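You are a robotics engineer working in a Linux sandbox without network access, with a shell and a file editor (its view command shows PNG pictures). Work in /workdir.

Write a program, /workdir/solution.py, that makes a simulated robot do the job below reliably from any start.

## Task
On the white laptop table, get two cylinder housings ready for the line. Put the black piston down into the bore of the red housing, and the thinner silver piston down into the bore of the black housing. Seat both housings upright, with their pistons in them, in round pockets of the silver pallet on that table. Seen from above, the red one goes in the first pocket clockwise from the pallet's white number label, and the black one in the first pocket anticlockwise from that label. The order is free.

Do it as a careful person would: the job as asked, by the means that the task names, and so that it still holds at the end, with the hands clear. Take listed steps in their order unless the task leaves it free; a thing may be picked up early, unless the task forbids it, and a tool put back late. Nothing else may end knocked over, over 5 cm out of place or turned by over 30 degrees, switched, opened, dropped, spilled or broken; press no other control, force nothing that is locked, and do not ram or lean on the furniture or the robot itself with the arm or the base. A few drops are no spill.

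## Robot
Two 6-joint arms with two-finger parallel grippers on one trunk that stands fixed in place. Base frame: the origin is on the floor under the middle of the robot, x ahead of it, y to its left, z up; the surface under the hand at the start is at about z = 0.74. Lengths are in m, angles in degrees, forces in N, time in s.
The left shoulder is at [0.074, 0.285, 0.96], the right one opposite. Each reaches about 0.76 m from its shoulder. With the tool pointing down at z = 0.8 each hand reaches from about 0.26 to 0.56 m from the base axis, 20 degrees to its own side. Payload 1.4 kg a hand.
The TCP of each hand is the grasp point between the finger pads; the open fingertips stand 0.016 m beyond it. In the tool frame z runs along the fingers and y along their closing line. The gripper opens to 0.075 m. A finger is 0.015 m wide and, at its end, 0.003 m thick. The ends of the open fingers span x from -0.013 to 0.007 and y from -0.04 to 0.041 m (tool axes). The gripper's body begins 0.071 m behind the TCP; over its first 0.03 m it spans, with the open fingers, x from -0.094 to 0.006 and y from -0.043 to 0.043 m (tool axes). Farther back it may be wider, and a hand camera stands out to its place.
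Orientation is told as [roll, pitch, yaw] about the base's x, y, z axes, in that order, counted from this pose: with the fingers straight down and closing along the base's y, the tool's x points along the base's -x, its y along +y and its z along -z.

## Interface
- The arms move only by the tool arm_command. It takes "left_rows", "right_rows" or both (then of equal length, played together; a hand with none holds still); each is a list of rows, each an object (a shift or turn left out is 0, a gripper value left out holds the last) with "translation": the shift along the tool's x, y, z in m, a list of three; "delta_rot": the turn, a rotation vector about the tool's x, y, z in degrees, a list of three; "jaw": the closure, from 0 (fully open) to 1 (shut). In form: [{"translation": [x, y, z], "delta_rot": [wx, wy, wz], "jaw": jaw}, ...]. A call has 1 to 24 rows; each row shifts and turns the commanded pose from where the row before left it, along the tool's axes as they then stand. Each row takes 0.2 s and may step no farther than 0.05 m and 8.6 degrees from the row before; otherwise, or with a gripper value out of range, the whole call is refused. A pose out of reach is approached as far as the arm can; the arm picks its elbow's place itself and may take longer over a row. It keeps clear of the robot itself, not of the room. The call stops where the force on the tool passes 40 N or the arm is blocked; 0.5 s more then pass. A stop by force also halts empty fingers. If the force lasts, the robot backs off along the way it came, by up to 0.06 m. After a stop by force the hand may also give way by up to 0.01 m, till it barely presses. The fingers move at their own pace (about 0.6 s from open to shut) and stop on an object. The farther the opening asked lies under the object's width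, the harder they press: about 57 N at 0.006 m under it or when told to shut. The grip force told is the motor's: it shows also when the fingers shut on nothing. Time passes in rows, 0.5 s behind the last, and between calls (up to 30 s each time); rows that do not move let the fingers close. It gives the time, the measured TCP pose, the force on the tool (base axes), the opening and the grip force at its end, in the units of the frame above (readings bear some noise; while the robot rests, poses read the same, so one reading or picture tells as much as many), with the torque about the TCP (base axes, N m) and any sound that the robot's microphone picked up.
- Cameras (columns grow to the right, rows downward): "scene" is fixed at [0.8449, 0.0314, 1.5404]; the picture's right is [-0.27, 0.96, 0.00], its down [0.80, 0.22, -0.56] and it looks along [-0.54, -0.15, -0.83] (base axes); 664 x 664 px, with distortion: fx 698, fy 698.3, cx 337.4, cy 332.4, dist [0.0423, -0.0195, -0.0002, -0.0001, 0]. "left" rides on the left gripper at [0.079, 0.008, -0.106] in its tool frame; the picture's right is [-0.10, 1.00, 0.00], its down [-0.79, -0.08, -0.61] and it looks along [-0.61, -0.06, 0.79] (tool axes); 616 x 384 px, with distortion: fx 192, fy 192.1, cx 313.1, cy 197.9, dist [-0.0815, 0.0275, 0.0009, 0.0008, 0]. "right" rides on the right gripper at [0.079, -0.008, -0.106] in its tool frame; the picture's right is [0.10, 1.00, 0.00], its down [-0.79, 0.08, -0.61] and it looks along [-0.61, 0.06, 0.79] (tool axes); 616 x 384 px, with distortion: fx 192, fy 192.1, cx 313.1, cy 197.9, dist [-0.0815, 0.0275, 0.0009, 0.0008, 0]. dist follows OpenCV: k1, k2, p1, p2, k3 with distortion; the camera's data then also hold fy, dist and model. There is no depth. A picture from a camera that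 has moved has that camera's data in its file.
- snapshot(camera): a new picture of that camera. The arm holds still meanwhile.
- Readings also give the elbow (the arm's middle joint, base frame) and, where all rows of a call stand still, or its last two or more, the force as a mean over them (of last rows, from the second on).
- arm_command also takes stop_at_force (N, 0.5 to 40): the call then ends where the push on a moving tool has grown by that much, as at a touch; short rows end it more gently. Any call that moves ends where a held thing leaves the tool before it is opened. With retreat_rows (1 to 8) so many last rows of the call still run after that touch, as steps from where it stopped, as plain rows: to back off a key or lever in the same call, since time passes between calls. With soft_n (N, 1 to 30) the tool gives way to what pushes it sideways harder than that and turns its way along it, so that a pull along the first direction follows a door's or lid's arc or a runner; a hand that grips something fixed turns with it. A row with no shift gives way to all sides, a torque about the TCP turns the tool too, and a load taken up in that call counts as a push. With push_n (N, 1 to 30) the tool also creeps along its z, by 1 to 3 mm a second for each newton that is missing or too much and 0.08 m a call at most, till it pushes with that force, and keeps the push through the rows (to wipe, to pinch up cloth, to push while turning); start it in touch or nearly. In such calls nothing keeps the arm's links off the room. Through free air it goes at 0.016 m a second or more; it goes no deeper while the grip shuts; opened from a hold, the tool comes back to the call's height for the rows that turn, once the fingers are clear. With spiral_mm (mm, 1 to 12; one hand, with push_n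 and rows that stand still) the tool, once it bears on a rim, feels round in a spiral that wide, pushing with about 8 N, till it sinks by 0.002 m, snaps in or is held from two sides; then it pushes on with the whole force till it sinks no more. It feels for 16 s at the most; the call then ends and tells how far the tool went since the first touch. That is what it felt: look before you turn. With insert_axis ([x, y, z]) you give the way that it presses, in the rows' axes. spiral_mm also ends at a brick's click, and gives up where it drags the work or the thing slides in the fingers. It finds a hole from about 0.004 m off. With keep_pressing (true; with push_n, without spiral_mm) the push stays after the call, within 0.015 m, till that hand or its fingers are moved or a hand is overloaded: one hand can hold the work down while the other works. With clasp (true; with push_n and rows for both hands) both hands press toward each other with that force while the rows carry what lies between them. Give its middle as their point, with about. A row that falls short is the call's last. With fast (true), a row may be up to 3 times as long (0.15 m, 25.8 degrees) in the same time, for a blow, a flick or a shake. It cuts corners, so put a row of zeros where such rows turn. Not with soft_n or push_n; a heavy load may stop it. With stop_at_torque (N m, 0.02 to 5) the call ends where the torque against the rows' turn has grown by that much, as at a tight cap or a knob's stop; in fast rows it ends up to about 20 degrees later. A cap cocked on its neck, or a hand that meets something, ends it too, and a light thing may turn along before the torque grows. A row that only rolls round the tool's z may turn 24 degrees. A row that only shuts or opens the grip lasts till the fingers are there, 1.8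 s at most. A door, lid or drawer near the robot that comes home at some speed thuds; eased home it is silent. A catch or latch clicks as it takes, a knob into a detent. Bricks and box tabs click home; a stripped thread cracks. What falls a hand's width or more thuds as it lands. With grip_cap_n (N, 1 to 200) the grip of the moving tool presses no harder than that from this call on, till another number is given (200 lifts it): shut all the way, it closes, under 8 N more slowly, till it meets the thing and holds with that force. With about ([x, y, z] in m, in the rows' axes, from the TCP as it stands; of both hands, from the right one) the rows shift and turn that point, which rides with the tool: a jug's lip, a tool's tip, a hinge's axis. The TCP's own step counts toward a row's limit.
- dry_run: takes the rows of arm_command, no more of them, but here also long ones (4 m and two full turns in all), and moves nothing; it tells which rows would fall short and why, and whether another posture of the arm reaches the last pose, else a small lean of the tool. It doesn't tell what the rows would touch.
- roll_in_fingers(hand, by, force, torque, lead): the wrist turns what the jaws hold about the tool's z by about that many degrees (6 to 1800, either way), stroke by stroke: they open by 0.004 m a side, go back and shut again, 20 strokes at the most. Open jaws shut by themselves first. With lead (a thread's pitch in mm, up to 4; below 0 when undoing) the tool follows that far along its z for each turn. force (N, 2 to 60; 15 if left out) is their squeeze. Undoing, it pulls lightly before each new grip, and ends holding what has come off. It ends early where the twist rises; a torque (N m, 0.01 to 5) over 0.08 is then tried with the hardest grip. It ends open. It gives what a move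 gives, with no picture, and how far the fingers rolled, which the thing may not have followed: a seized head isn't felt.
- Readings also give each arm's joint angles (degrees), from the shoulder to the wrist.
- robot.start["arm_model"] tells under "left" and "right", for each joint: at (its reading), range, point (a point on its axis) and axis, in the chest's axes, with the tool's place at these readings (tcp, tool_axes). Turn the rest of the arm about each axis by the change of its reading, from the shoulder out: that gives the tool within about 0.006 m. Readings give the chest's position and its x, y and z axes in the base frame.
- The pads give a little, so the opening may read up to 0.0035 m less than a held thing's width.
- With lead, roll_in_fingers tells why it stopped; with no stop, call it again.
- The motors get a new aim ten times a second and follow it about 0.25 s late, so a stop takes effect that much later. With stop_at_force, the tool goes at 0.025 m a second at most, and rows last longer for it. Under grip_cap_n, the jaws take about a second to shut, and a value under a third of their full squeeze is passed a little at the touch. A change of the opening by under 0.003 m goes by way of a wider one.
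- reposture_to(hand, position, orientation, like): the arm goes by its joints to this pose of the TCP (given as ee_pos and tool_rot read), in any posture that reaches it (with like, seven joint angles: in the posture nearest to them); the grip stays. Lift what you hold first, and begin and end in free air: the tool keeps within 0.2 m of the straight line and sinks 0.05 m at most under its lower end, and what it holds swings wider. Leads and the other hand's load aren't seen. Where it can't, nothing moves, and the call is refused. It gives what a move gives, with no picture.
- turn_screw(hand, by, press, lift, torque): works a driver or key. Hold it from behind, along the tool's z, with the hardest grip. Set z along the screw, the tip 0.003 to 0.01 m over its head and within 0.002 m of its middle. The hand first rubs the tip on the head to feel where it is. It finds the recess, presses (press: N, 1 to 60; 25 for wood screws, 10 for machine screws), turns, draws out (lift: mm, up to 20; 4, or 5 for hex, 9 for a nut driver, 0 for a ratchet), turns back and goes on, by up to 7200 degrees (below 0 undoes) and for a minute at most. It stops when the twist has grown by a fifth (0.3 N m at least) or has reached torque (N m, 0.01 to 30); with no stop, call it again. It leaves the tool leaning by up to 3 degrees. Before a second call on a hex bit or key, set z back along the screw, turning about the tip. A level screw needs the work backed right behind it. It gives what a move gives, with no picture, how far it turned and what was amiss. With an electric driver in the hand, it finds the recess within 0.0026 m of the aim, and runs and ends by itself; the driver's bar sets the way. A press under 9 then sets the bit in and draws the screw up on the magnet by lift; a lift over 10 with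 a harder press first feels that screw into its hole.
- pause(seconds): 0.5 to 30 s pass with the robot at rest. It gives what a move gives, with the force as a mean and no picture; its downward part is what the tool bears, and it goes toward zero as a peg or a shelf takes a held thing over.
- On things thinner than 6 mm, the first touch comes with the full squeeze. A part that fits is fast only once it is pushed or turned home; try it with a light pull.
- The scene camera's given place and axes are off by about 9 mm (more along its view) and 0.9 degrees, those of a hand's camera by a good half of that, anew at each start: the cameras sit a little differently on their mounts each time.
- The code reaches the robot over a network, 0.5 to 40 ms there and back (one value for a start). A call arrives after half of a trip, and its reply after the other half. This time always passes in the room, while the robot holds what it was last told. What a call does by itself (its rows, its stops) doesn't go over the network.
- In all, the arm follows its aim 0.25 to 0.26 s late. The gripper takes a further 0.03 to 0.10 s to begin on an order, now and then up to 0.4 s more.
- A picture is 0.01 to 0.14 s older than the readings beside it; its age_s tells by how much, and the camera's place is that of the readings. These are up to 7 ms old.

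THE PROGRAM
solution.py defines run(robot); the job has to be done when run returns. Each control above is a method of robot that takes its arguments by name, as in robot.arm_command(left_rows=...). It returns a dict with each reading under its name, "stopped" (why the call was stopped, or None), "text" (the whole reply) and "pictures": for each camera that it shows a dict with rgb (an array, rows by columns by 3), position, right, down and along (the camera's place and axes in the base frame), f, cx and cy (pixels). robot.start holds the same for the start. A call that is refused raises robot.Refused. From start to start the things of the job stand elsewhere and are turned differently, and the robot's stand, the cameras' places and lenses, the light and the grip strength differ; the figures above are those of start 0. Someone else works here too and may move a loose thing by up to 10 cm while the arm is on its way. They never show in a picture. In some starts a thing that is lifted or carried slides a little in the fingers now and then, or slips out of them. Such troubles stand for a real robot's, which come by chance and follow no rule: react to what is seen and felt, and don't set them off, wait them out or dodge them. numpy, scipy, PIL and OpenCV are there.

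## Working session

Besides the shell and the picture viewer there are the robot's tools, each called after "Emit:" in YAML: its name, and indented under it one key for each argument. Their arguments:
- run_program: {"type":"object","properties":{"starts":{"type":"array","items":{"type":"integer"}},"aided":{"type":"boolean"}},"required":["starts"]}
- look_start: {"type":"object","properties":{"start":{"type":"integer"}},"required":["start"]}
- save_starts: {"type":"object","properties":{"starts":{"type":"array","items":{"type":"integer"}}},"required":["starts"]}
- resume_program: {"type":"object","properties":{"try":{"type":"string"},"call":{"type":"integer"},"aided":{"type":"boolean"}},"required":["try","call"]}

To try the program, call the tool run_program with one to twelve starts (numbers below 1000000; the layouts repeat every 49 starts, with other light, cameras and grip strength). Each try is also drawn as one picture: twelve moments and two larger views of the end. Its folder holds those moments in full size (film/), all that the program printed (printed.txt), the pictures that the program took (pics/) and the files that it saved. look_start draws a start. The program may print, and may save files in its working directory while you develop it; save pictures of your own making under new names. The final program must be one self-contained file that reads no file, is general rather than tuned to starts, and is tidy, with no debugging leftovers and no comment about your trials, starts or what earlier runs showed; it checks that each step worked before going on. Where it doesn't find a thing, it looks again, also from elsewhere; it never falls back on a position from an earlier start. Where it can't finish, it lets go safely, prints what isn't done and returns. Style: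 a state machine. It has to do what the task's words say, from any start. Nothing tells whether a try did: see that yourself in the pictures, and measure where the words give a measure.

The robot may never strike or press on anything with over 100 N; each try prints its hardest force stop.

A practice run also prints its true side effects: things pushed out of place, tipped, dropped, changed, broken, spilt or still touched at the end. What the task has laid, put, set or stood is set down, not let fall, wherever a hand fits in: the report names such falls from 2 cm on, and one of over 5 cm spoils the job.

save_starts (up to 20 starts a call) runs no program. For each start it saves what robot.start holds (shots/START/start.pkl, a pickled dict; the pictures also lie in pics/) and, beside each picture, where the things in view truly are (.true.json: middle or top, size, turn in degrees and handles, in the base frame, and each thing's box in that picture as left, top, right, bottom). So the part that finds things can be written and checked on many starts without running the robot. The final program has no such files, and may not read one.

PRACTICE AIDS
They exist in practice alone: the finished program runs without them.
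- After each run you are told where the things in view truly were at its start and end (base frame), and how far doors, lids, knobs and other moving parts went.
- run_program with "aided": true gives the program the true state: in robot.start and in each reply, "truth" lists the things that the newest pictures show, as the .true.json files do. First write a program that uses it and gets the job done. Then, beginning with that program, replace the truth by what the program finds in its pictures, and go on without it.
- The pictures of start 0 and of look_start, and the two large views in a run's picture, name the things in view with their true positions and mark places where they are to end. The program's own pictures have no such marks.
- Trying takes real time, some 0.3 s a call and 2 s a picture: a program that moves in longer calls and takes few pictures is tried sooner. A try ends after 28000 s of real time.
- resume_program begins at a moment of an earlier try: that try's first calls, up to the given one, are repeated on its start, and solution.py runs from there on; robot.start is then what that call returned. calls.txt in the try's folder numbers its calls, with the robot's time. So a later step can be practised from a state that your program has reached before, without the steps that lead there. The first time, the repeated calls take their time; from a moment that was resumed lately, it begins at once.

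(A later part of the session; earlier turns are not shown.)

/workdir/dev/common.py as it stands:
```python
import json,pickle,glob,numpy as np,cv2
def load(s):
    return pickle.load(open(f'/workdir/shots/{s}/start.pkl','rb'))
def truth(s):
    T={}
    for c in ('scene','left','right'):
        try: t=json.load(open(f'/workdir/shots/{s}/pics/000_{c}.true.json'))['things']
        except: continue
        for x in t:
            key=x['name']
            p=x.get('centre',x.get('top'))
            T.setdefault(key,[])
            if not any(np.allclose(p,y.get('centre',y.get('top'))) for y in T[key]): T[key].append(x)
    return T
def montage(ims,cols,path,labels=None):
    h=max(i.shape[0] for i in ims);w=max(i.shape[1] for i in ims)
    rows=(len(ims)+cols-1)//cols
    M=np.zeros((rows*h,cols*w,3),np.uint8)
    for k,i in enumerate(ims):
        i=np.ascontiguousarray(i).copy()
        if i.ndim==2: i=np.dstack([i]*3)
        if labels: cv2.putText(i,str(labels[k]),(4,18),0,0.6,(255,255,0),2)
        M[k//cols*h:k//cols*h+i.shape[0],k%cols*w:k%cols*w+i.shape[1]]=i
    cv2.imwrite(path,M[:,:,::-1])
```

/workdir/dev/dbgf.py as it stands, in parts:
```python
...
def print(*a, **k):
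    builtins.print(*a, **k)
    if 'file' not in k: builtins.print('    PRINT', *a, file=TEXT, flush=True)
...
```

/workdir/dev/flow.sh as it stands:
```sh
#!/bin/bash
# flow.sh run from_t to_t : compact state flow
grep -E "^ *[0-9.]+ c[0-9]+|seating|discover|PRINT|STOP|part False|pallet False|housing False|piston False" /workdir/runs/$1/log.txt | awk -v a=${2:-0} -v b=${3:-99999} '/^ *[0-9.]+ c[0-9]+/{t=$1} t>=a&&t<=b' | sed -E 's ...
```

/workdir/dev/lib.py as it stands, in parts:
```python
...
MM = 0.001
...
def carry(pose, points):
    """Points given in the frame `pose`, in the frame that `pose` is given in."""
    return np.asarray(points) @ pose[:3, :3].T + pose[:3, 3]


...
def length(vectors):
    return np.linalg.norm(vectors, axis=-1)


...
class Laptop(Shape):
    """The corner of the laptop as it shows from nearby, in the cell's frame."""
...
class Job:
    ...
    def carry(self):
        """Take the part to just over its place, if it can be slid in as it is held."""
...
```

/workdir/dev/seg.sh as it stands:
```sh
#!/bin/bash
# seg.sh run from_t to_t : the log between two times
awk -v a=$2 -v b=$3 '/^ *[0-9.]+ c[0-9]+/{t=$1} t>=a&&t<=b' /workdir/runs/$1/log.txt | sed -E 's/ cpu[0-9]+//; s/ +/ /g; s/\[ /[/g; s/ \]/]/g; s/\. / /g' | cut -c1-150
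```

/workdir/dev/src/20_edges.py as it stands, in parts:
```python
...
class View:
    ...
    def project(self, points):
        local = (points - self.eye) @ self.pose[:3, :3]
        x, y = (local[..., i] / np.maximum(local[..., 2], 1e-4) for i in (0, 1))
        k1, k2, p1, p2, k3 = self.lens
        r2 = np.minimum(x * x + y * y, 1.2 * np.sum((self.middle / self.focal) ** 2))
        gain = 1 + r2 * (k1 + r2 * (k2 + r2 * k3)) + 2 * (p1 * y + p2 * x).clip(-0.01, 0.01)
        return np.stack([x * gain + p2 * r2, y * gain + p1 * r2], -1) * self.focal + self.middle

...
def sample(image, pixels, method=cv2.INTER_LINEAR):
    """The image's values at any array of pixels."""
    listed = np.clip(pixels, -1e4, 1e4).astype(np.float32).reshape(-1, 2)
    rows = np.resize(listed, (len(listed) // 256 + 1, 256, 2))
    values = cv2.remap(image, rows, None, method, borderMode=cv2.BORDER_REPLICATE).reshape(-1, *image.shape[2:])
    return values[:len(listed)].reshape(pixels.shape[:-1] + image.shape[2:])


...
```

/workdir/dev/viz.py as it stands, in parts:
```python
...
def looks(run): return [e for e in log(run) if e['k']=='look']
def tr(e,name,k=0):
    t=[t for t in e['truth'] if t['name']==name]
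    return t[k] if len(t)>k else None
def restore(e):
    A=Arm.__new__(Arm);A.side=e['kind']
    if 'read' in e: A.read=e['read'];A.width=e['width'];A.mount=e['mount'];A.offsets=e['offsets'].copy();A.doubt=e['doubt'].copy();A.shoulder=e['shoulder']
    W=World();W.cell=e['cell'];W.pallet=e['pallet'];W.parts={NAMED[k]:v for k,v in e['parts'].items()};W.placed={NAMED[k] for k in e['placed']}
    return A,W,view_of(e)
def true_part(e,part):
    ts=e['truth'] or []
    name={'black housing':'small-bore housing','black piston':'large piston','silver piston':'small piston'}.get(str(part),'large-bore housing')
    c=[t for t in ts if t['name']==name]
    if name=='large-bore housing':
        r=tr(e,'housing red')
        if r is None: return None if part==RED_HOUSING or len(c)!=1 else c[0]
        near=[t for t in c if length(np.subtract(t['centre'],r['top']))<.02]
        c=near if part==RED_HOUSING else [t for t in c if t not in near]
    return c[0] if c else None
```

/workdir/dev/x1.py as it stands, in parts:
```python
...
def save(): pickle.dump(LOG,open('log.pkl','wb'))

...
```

```bash
cd /workdir/dev; ./flow.sh 028_start164 190 | cut -c1-1800; python - <<'EOF'
from viz import *
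T=truth(5);print(T['laptop lid'],T['laptop'])
L=looks('028_start164')
from PIL import Image
print([(e['n'],e['state'],e['kind']) for e in L if e['state'] in('search','examine')][:14])
EOF
sed -n 1,32p src/30_shapes.py; sed -n 1,75p src/20_edges.py
```

```text
195 search sp r|disc no|212 search sp r|disc True [464.8 -421.5 740. ] 0|224 choose sp r|224 examine sp r|233 choose sp r|233 approach sp r|280 grip sp r|287 examine sp r|part False |294 search sp r|disc no|301 search sp r|disc no|310 search sp r|disc no|319 search sp r|disc no|332 search sp r|disc no|346 search sp r|disc no|346 search sp r|disc True [646.4 -421.1 740. ] 0|354 choose sp r|354 approach sp r|367 choose sp r|367 examine sp r|372 choose sp r|372 approach sp r|part False |part False |part False |384 grip sp r|390 examine sp r|392 choose sp r|392 approach sp r|425 choose sp r|425 approach sp r|431 choose sp r|431 approach sp r|438 choose sp r|438 examine sp r|442 choose sp r|442 approach sp r|part False |part False |453 grip sp r|459 examine sp r|461 choose sp r|461 approach sp r|495 choose sp r|495 approach sp r|506 grip sp r|512 search sp r|disc True [126.6 -590.5 764. ] 0|521 choose sp r|521 approach sp r|537 examine sp r|541 search sp r|disc no|549 search sp r|disc no|559 search sp r|disc no|570 search sp r|disc no|578 search sp r|disc no|585 search sp r|disc no|596 search sp r|disc no|596 search sp r|disc no|596 search sp r|disc no|615 search sp r|disc no|624 search sp r|disc no|638 give_up sp r|638 choose sp r|638 approach bp r|654 grip bp r|657 lift bp r|659 carry bp r|664 align bp r|667 land bp r|669 slide bp r|677 inspect bp r|seating 0.61 TRUE [-1. 1. 12.] t0|678 choose bp r|678 inspect bh r|seating 0.60 TRUE [1. 0. 12.] t0|682 choose bh r|682 finish None r|PRINT Not done: the sp is not in its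 place.|
[{'name': 'laptop lid', 'centre': [0.394, -0.588, 0.869], 'handles': [[0.441, -0.639, 0.967]], 'moves': 'turns', 'axis': [0.73, 0.68, 0.0], 'pivot': [0.344, -0.535, 0.769], 'now': 125.2, 'shut_open': [0.0, 135.0], 'box': [-2, 104, 128, 342]}] [{'name': 'laptop', 'centre': [0.263, -0.448, 0.752], 'size': [0.37, 0.262, 0.024], 'yaw': -137.0, 'tilt': 0, 'foot_top_z': [0.74, 0.764], 'box': [104, 170, 315, 356]}]
[(18, 'search', 'scene'), (20, 'search', 'right'), (21, 'search', 'scene'), (22, 'search', 'right'), (23, 'search', 'right'), (24, 'examine', 'right'), (28, 'examine', 'right'), (29, 'search', 'right'), (30, 'search', 'right'), (31, 'search', 'right'), (32, 'search', 'right'), (33, 'search', 'right'), (34, 'search', 'right'), (35, 'search', 'right')]
# ---------------------------------------------------------------- the things and their outlines

class Shape:
    """Something with an outline, and how its edges show."""
    channel = GREY              # the mix of colours in which they show best
    faint = 6.0                 # a step in brightness that is only half believed
    bleed = 0.0                 # pixels by which they seem to lie toward their bright side


@dataclass(frozen=True)
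class Turned(Shape):
    """A turned part: cylinders (radius, foot, top) stacked on its z axis, and rings on its top face."""
    colour: str
    kind: str
    cylinders: tuple
    rings: tuple                # (radius, sign)
    shades: tuple               # of its sides, its ends and what lies in each ring, against the surroundings
    foot_sign: int = 1          # of the edges under its cylinders
    tilts: tuple = (22,)        # in degrees, at which it may lean on something

    def __str__(self):
        return f"{self.colour} {self.kind}"

    @property
    def shiny(self):
        return self.colour == "silver"

    @property
    def channel(self):
        return Y.astype(np.float32) if self.colour == "red" else GREY

    @property
# ---------------------------------------------------------------- pictures and outline fitting
# An outline is an array of edge samples: point, tangent, outward normal and the sign of the
# step in brightness along that normal (0 where either may show).

GREY = np.array([0.3, 0.5, 0.2], np.float32)
GAMMA = 2.2
BLEED_SPREAD = 0.15             # pixels by which cameras differ in how far they shift edges to the bright side
CHANCE = 0.2                    # share of an outline that finds some edge wherever it is put


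def camera_pose(picture):
    axes = np.array([picture["right"], picture["down"], picture["along"]]).T
    left, _, right = np.linalg.svd(axes)
    return frame(picture["position"], left @ right)


class View:
    """A picture with its lens and the camera's pose; `hidden` marks what the fingers cover."""

    def __init__(self, picture, pose):
        self.rgb = picture["rgb"].astype(np.float32)
        self.pose = pose
        self.focal = np.array([picture["f"], picture["fy"]])
        self.middle = np.array([picture["cx"], picture["cy"]])
        self.lens = np.array(picture["dist"], float)
        self.size = np.array(self.rgb.shape[1::-1])
        self.hidden = np.zeros(self.rgb.shape[:2], np.uint8)
        self.smoothed = functools.cache(lambda channel: cv2.GaussianBlur(self.rgb @ np.float32(channel), (0, 0), 0.8))

    def light(self):
        return (self.rgb / 255) ** GAMMA

    @property
    def eye(self):
        return self.pose[:3, 3]

    def project(self, points):
        local = (points - self.eye) @ self.pose[:3, :3]
        x, y = (local[..., i] / np.maximum(local[..., 2], 1e-4) for i in (0, 1))
        k1, k2, p1, p2, k3 = self.lens
        r2 = np.minimum(x * x + y * y, 1.2 * np.sum((self.middle / self.focal) ** 2))
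        gain = 1 + r2 * (k1 + r2 * (k2 + r2 * k3)) + 2 * (p1 * y + p2 * x).clip(-0.01, 0.01)
        return np.stack([x * gain + p2 * r2, y * gain + p1 * r2], -1) * self.focal + self.middle

    def shows(self, pixels, border=3):
        inside = np.all((pixels >= border) & (pixels < self.size - border), -1)
        columns, rows = np.moveaxis(np.clip(pixels, 0, self.size - 1).astype(int), -1, 0)
        return inside & (self.hidden[rows, columns] == 0)

    def hide(self, corners):
        """Mark what a convex body with these corners covers."""
        pixels = np.round(self.project(corners).clip(-2000, 2000)).astype(np.int32)
        self.hidden = cv2.fillConvexPoly(self.hidden.copy(), cv2.convexHull(pixels), 1)

    def without(self, parts):
        """A copy of the view in which these parts, given with their poses, are hidden too."""
        view = copy.copy(self)
        for part, pose in parts:
            part.hide(view, pose)
        return view

    def without_dark(self, width):
        """A copy of the view in which dark things of more than this many pixels across are hidden too."""
        view, grey = copy.copy(self), self.smoothed(tuple(GREY))
        dark = np.uint8(grey < 0.4 * np.percentile(grey[::8, ::8], 75))
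        dark = cv2.morphologyEx(dark, cv2.MORPH_OPEN, np.ones((int(width) | 1,) * 2, np.uint8))
        view.hidden = self.hidden | cv2.dilate(dark, np.ones((5, 5), np.uint8))
        return view

    def scale(self, point):
        """Pixels per metre at a point."""
        return self.focal[0] / length(point - self.eye)
```

```bash
cd /workdir/dev; python - <<'EOF'
from viz import *
L=looks('028_start164');last=None
for e in L:
    t=tr(e,'small piston')
    if t and (last is None or length(np.subtract(t['centre'],last))>.002): print(e['n'],e['t'],e['state'],t['centre'],t['tilt']);last=t['centre']
EOF
./seg.sh 028_start164 222 296 | cut -c1-150 | head -50; python - <<'EOF'
import sys;sys.path.insert(0,'/workdir/dev')
from viz import *
from PIL import Image
L=looks('028_start164')
ims=[L[n]['rgb'] for n in (24,25,26,27,28,33)]
Image.fromarray(np.vstack([np.hstack(ims[i:i+2]) for i in (0,2,4)])).save('/tmp/a.png')
EOF
```

```text
0 8.6 survey [0.477, -0.419, 0.752] 0
26 276.7 approach [0.43, -0.5, 0.752] 0
 224.1 c90 choose silver piston r w24.3 q[2 27 98 47 32 78.]
 224.1 c90 examine silver piston r w24.3 q[2 27 98 47 32 78.]
 look 24 right
 fit silver piston x1 merit 0.86 sup 0.44 seen 0.94 ev 20 z 739.8 tilt 2.6
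 fit silver piston x1 merit 0.86 sup 0.44 seen 0.94 ev 20 z 739.8 tilt 2.6
 fit silver piston x48 merit 0.84 sup 0.41 seen 0.92 ev 17 z 741.9 tilt 6.2
 correct sup 0.44 ev 20 dev [0.6] offs [0.3 -0.1 0.5 1.4 1.9 -0.2 -2.9 2.8]
 part True moved [0.1 1 0.] tilt 0
 fit silver housing x1 merit 1.16 sup 0.65 seen 1.00 ev 55 z 734.6 tilt 0.4
 laptop moved [3.3 -6 -0.5]
 233.4 c92 choose silver piston r w24.3 q[-11 30 83 60 12 65.]
 233.4 c92 approach silver piston r w24.3 q[-11 30 83 60 12 65.]
 grasp cost 8.0 lean -16 skew -6 far [53.8 79.1 59.6] at [464.9 -420.5 740.] tilt 0
 look 25 right
 fit silver piston x1 merit 0.83 sup 0.53 seen 0.74 ev 20 z 734.4 tilt 1.7
 fit silver piston x1 merit 0.83 sup 0.53 seen 0.74 ev 20 z 734.4 tilt 1.7
 fit silver piston x48 merit 0.79 sup 0.50 seen 0.55 ev 14 z 738.0 tilt 19.3
 correct sup 0.53 ev 20 dev [-1.7 2.1 5.8] offs [0.3 -0.9 0.9 1.7 1.9 -0.3 -3.6 4.9]
 part True moved [0 -0.1 0.] tilt 0
 fit silver housing x1 merit 0.96 sup 0.47 seen 1.00 ev 31 z 739.1 tilt 4.0
 look 26 right
 fit silver piston x1 merit 0.04 sup 0.05 seen 0.92 ev -11 z 740.5 tilt 0.4
 part None moved [0 0 0.] tilt 0
 look 27 right
 fit silver piston x1 merit 0.03 sup 0.03 seen 0.63 ev -8 z 739.5 tilt 0.5
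 part None moved [0 0 0.] tilt 0
 280.6 c105 grip silver piston r w24.3 q[-7 64 59 63 13 -39.]
 grasp error (tool) [-2 -2.2 -2.4]
 287.5 c111 examine silver piston r w24.0 q[4 60 55 63 17 -33.]
 look 28 right
 fit silver piston x1 merit 0.00 sup 0.00 seen 0.00 ev 0 z 740.0 tilt 0.0
 fit silver piston x1 merit 0.00 sup 0.00 seen 0.00 ev 0 z 740.0 tilt 0.0
 fit silver piston x48 merit 0.07 sup 0.03 seen 0.32 ev -5 z 748.6 tilt 100.1
 part False moved [0 0 0.] tilt 0
 294.6 c114 search silver piston r w24.0 q[-11 31 82 59 12 66.]
 look 29 right
 search silver piston floor 0.740 merit 0.50 sup 0.25 [612.8 33.2 735.9] 1
 discover silver piston False False False
```

View /tmp/a.png

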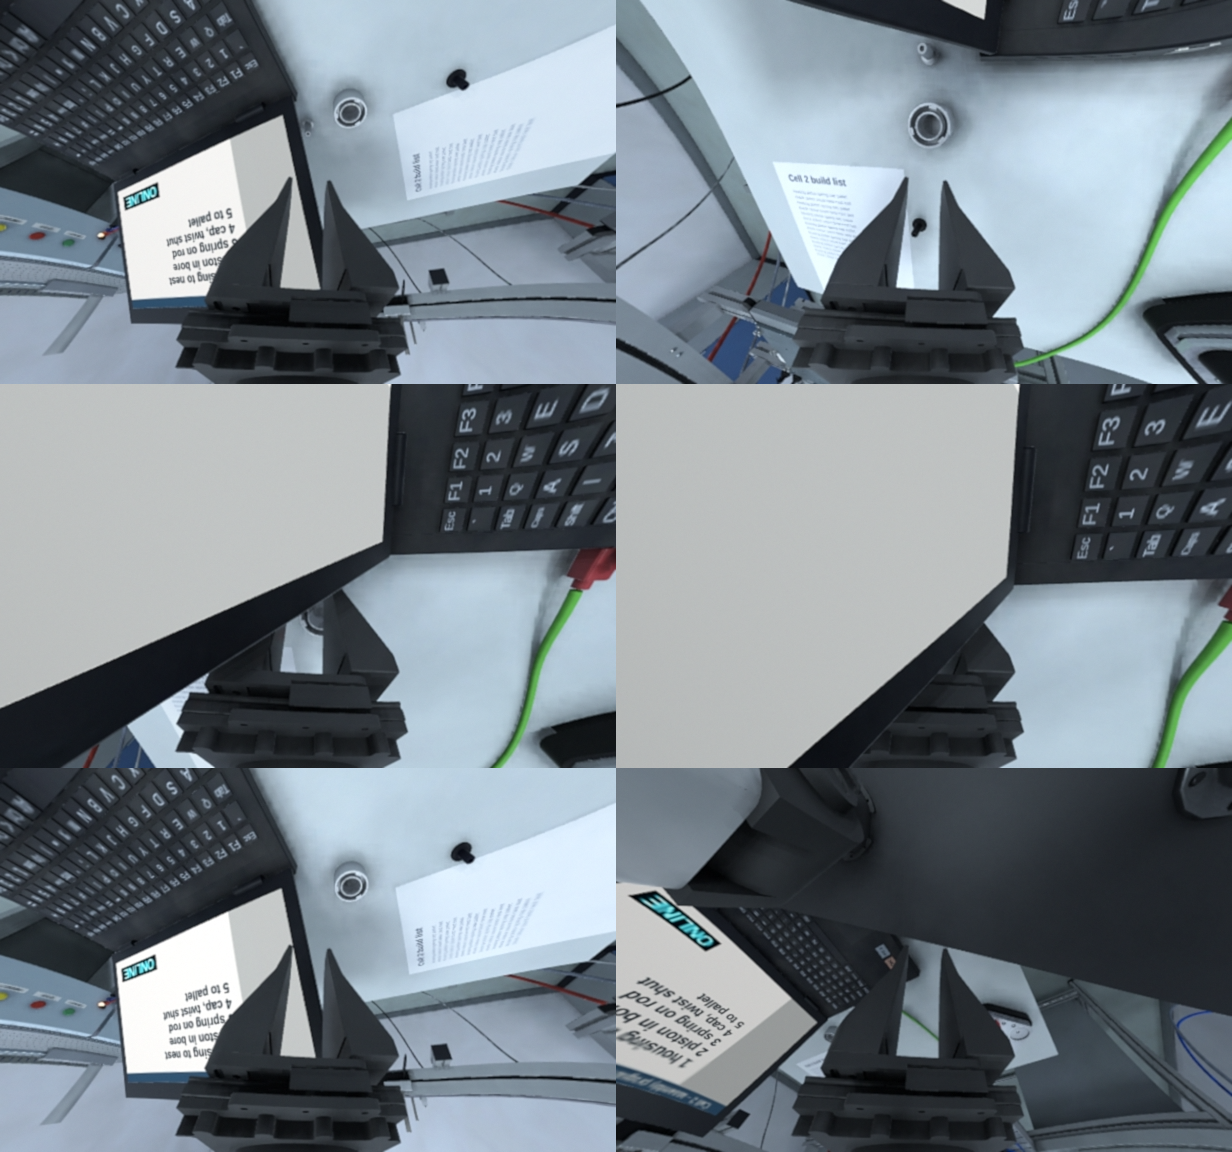

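```bash
cd /workdir/dev; sed -n 76,134p src/20_edges.py; cat > q2.py <<'EOF'
from viz import *
from PIL import Image
# rectify the lid's front face from several looks
ims=[]
for run,n in (('028_start164',24),('028_start164',28),('028_start164',33),('028_start164',0)):
    e=looks(run)[n];A,W,v=restore(e)
    cell=looks(run)[25]['cell'] if n in(24,28) else looks(run)[1]['cell']
    if n==0: v.pose=looks(run)[18]['view']['pose']
    xs,ys=np.arange(-390,21)*MM,np.arange(270,-21,-1)*MM
    P=np.stack(np.broadcast_arrays(xs,ys[:,None],-3*MM),-1)
    im=sample(v.rgb,v.project(carry(cell@Laptop.lid,P))).clip(0,255)
    im=(255*(im/255)**.6).astype(np.uint8)
    for x in (-370,-355,-15,0): im[::4,x+390]=(255,0,0)
    for y in (0,20,200,235,250): im[270-y,::4]=(255,0,0)
    ims.append(cv2.resize(im,None,fx=1.5,fy=1.5))
Image.fromarray(np.vstack([np.hstack(ims[:2]),np.hstack(ims[2:])])).save('/tmp/a.png')
EOF
python q2.py
```

```text
def sample(image, pixels, method=cv2.INTER_LINEAR):
    """The image's values at any array of pixels."""
    listed = np.clip(pixels, -1e4, 1e4).astype(np.float32).reshape(-1, 2)
    rows = np.resize(listed, (len(listed) // 256 + 1, 256, 2))
    values = cv2.remap(image, rows, None, method, borderMode=cv2.BORDER_REPLICATE).reshape(-1, *image.shape[2:])
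    return values[:len(listed)].reshape(pixels.shape[:-1] + image.shape[2:])


def ring(radius, z, count, sign, centre=(0, 0)):
    out = heading((np.arange(count) + 0.5) * 2 * np.pi / count)
    return np.c_[radius * out + [*centre, z], np.cross(Z, out), out, np.full(count, sign)]


def circles(radius, *heights):
    """Points round the z axis at these heights."""
    return np.vstack([ring(radius, z, 20, 0)[:, :3] for z in heights])


def line(start, end, count, out, sign):
    start, end = np.array(start, float), np.array(end, float)
    points = start + np.outer((np.arange(count) + 0.5) / count, end - start)
    return np.c_[points, np.tile([*unit(end - start), *out, sign], (count, 1))]


def polygon(corners, spacing, sign):
    """Level polygon through corners given anticlockwise."""
    corners = np.c_[corners, np.zeros(len(corners))]
    return np.vstack([line(a, b, max(2, int(length(b - a) / spacing)), np.cross(unit(b - a), Z), sign)
                      for a, b in zip(corners, np.roll(corners, -1, 0))])


def placed_outline(pose, edges):
    """An outline given in the frame `pose`, in the frame that `pose` is given in."""
    return np.c_[carry(pose, edges[:, :3]), edges[:, 3:6] @ pose[:3, :3].T, edges[:, 6:9] @ pose[:3, :3].T, edges[:, 9]]


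def in_picture(view, edges, pose):
    """Edge samples as points in the room, as pixels, and as unit normals in the picture."""
    points, *directions = np.split(placed_outline(pose, edges)[:, :9], 3, axis=1)
    pixels = view.project(points)
    along, out = (view.project(points + 1e-4 * direction) - pixels for direction in directions)
    normals = unit(along)[:, ::-1] * [1, -1]
    return points, pixels, normals * np.sign(np.sum(normals * out, 1))[:, None]


def nearest_steps(light, pixels, normals, signs, reach):
    """Offset along each normal to the most telling step in brightness, and that step's signed height.

    The lens blurs light, not pixel values, so a step's middle is sought in linear light.
    """
    offsets = np.arange(-reach - 1.5, reach + 1.6, 0.5)
    rays = pixels[:, None] + offsets[:, None] * normals[:, None]
    sideways = (normals[:, ::-1] * [0.7, -0.7])[:, None]
    profile = sum(sample(light, rays + k * sideways, cv2.INTER_CUBIC) for k in (-1, 0, 1)) / 3
    shown = 255 * profile.clip(0) ** (1 / GAMMA)
    slope, height = profile[:, 2:] - profile[:, :-2], shown[:, 3:-1] - shown[:, 1:-3]
    slope = np.where(signs[:, None] == 0, np.abs(slope), slope * signs[:, None])
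    before, peak, after, offsets = slope[:, :-2], slope[:, 1:-1], slope[:, 2:], offsets[2:-2]
    merit = np.abs(height) * ((peak >= before) & (peak >= after) & (peak > 0)) * np.exp(-0.5 * (offsets / reach) ** 2)
```

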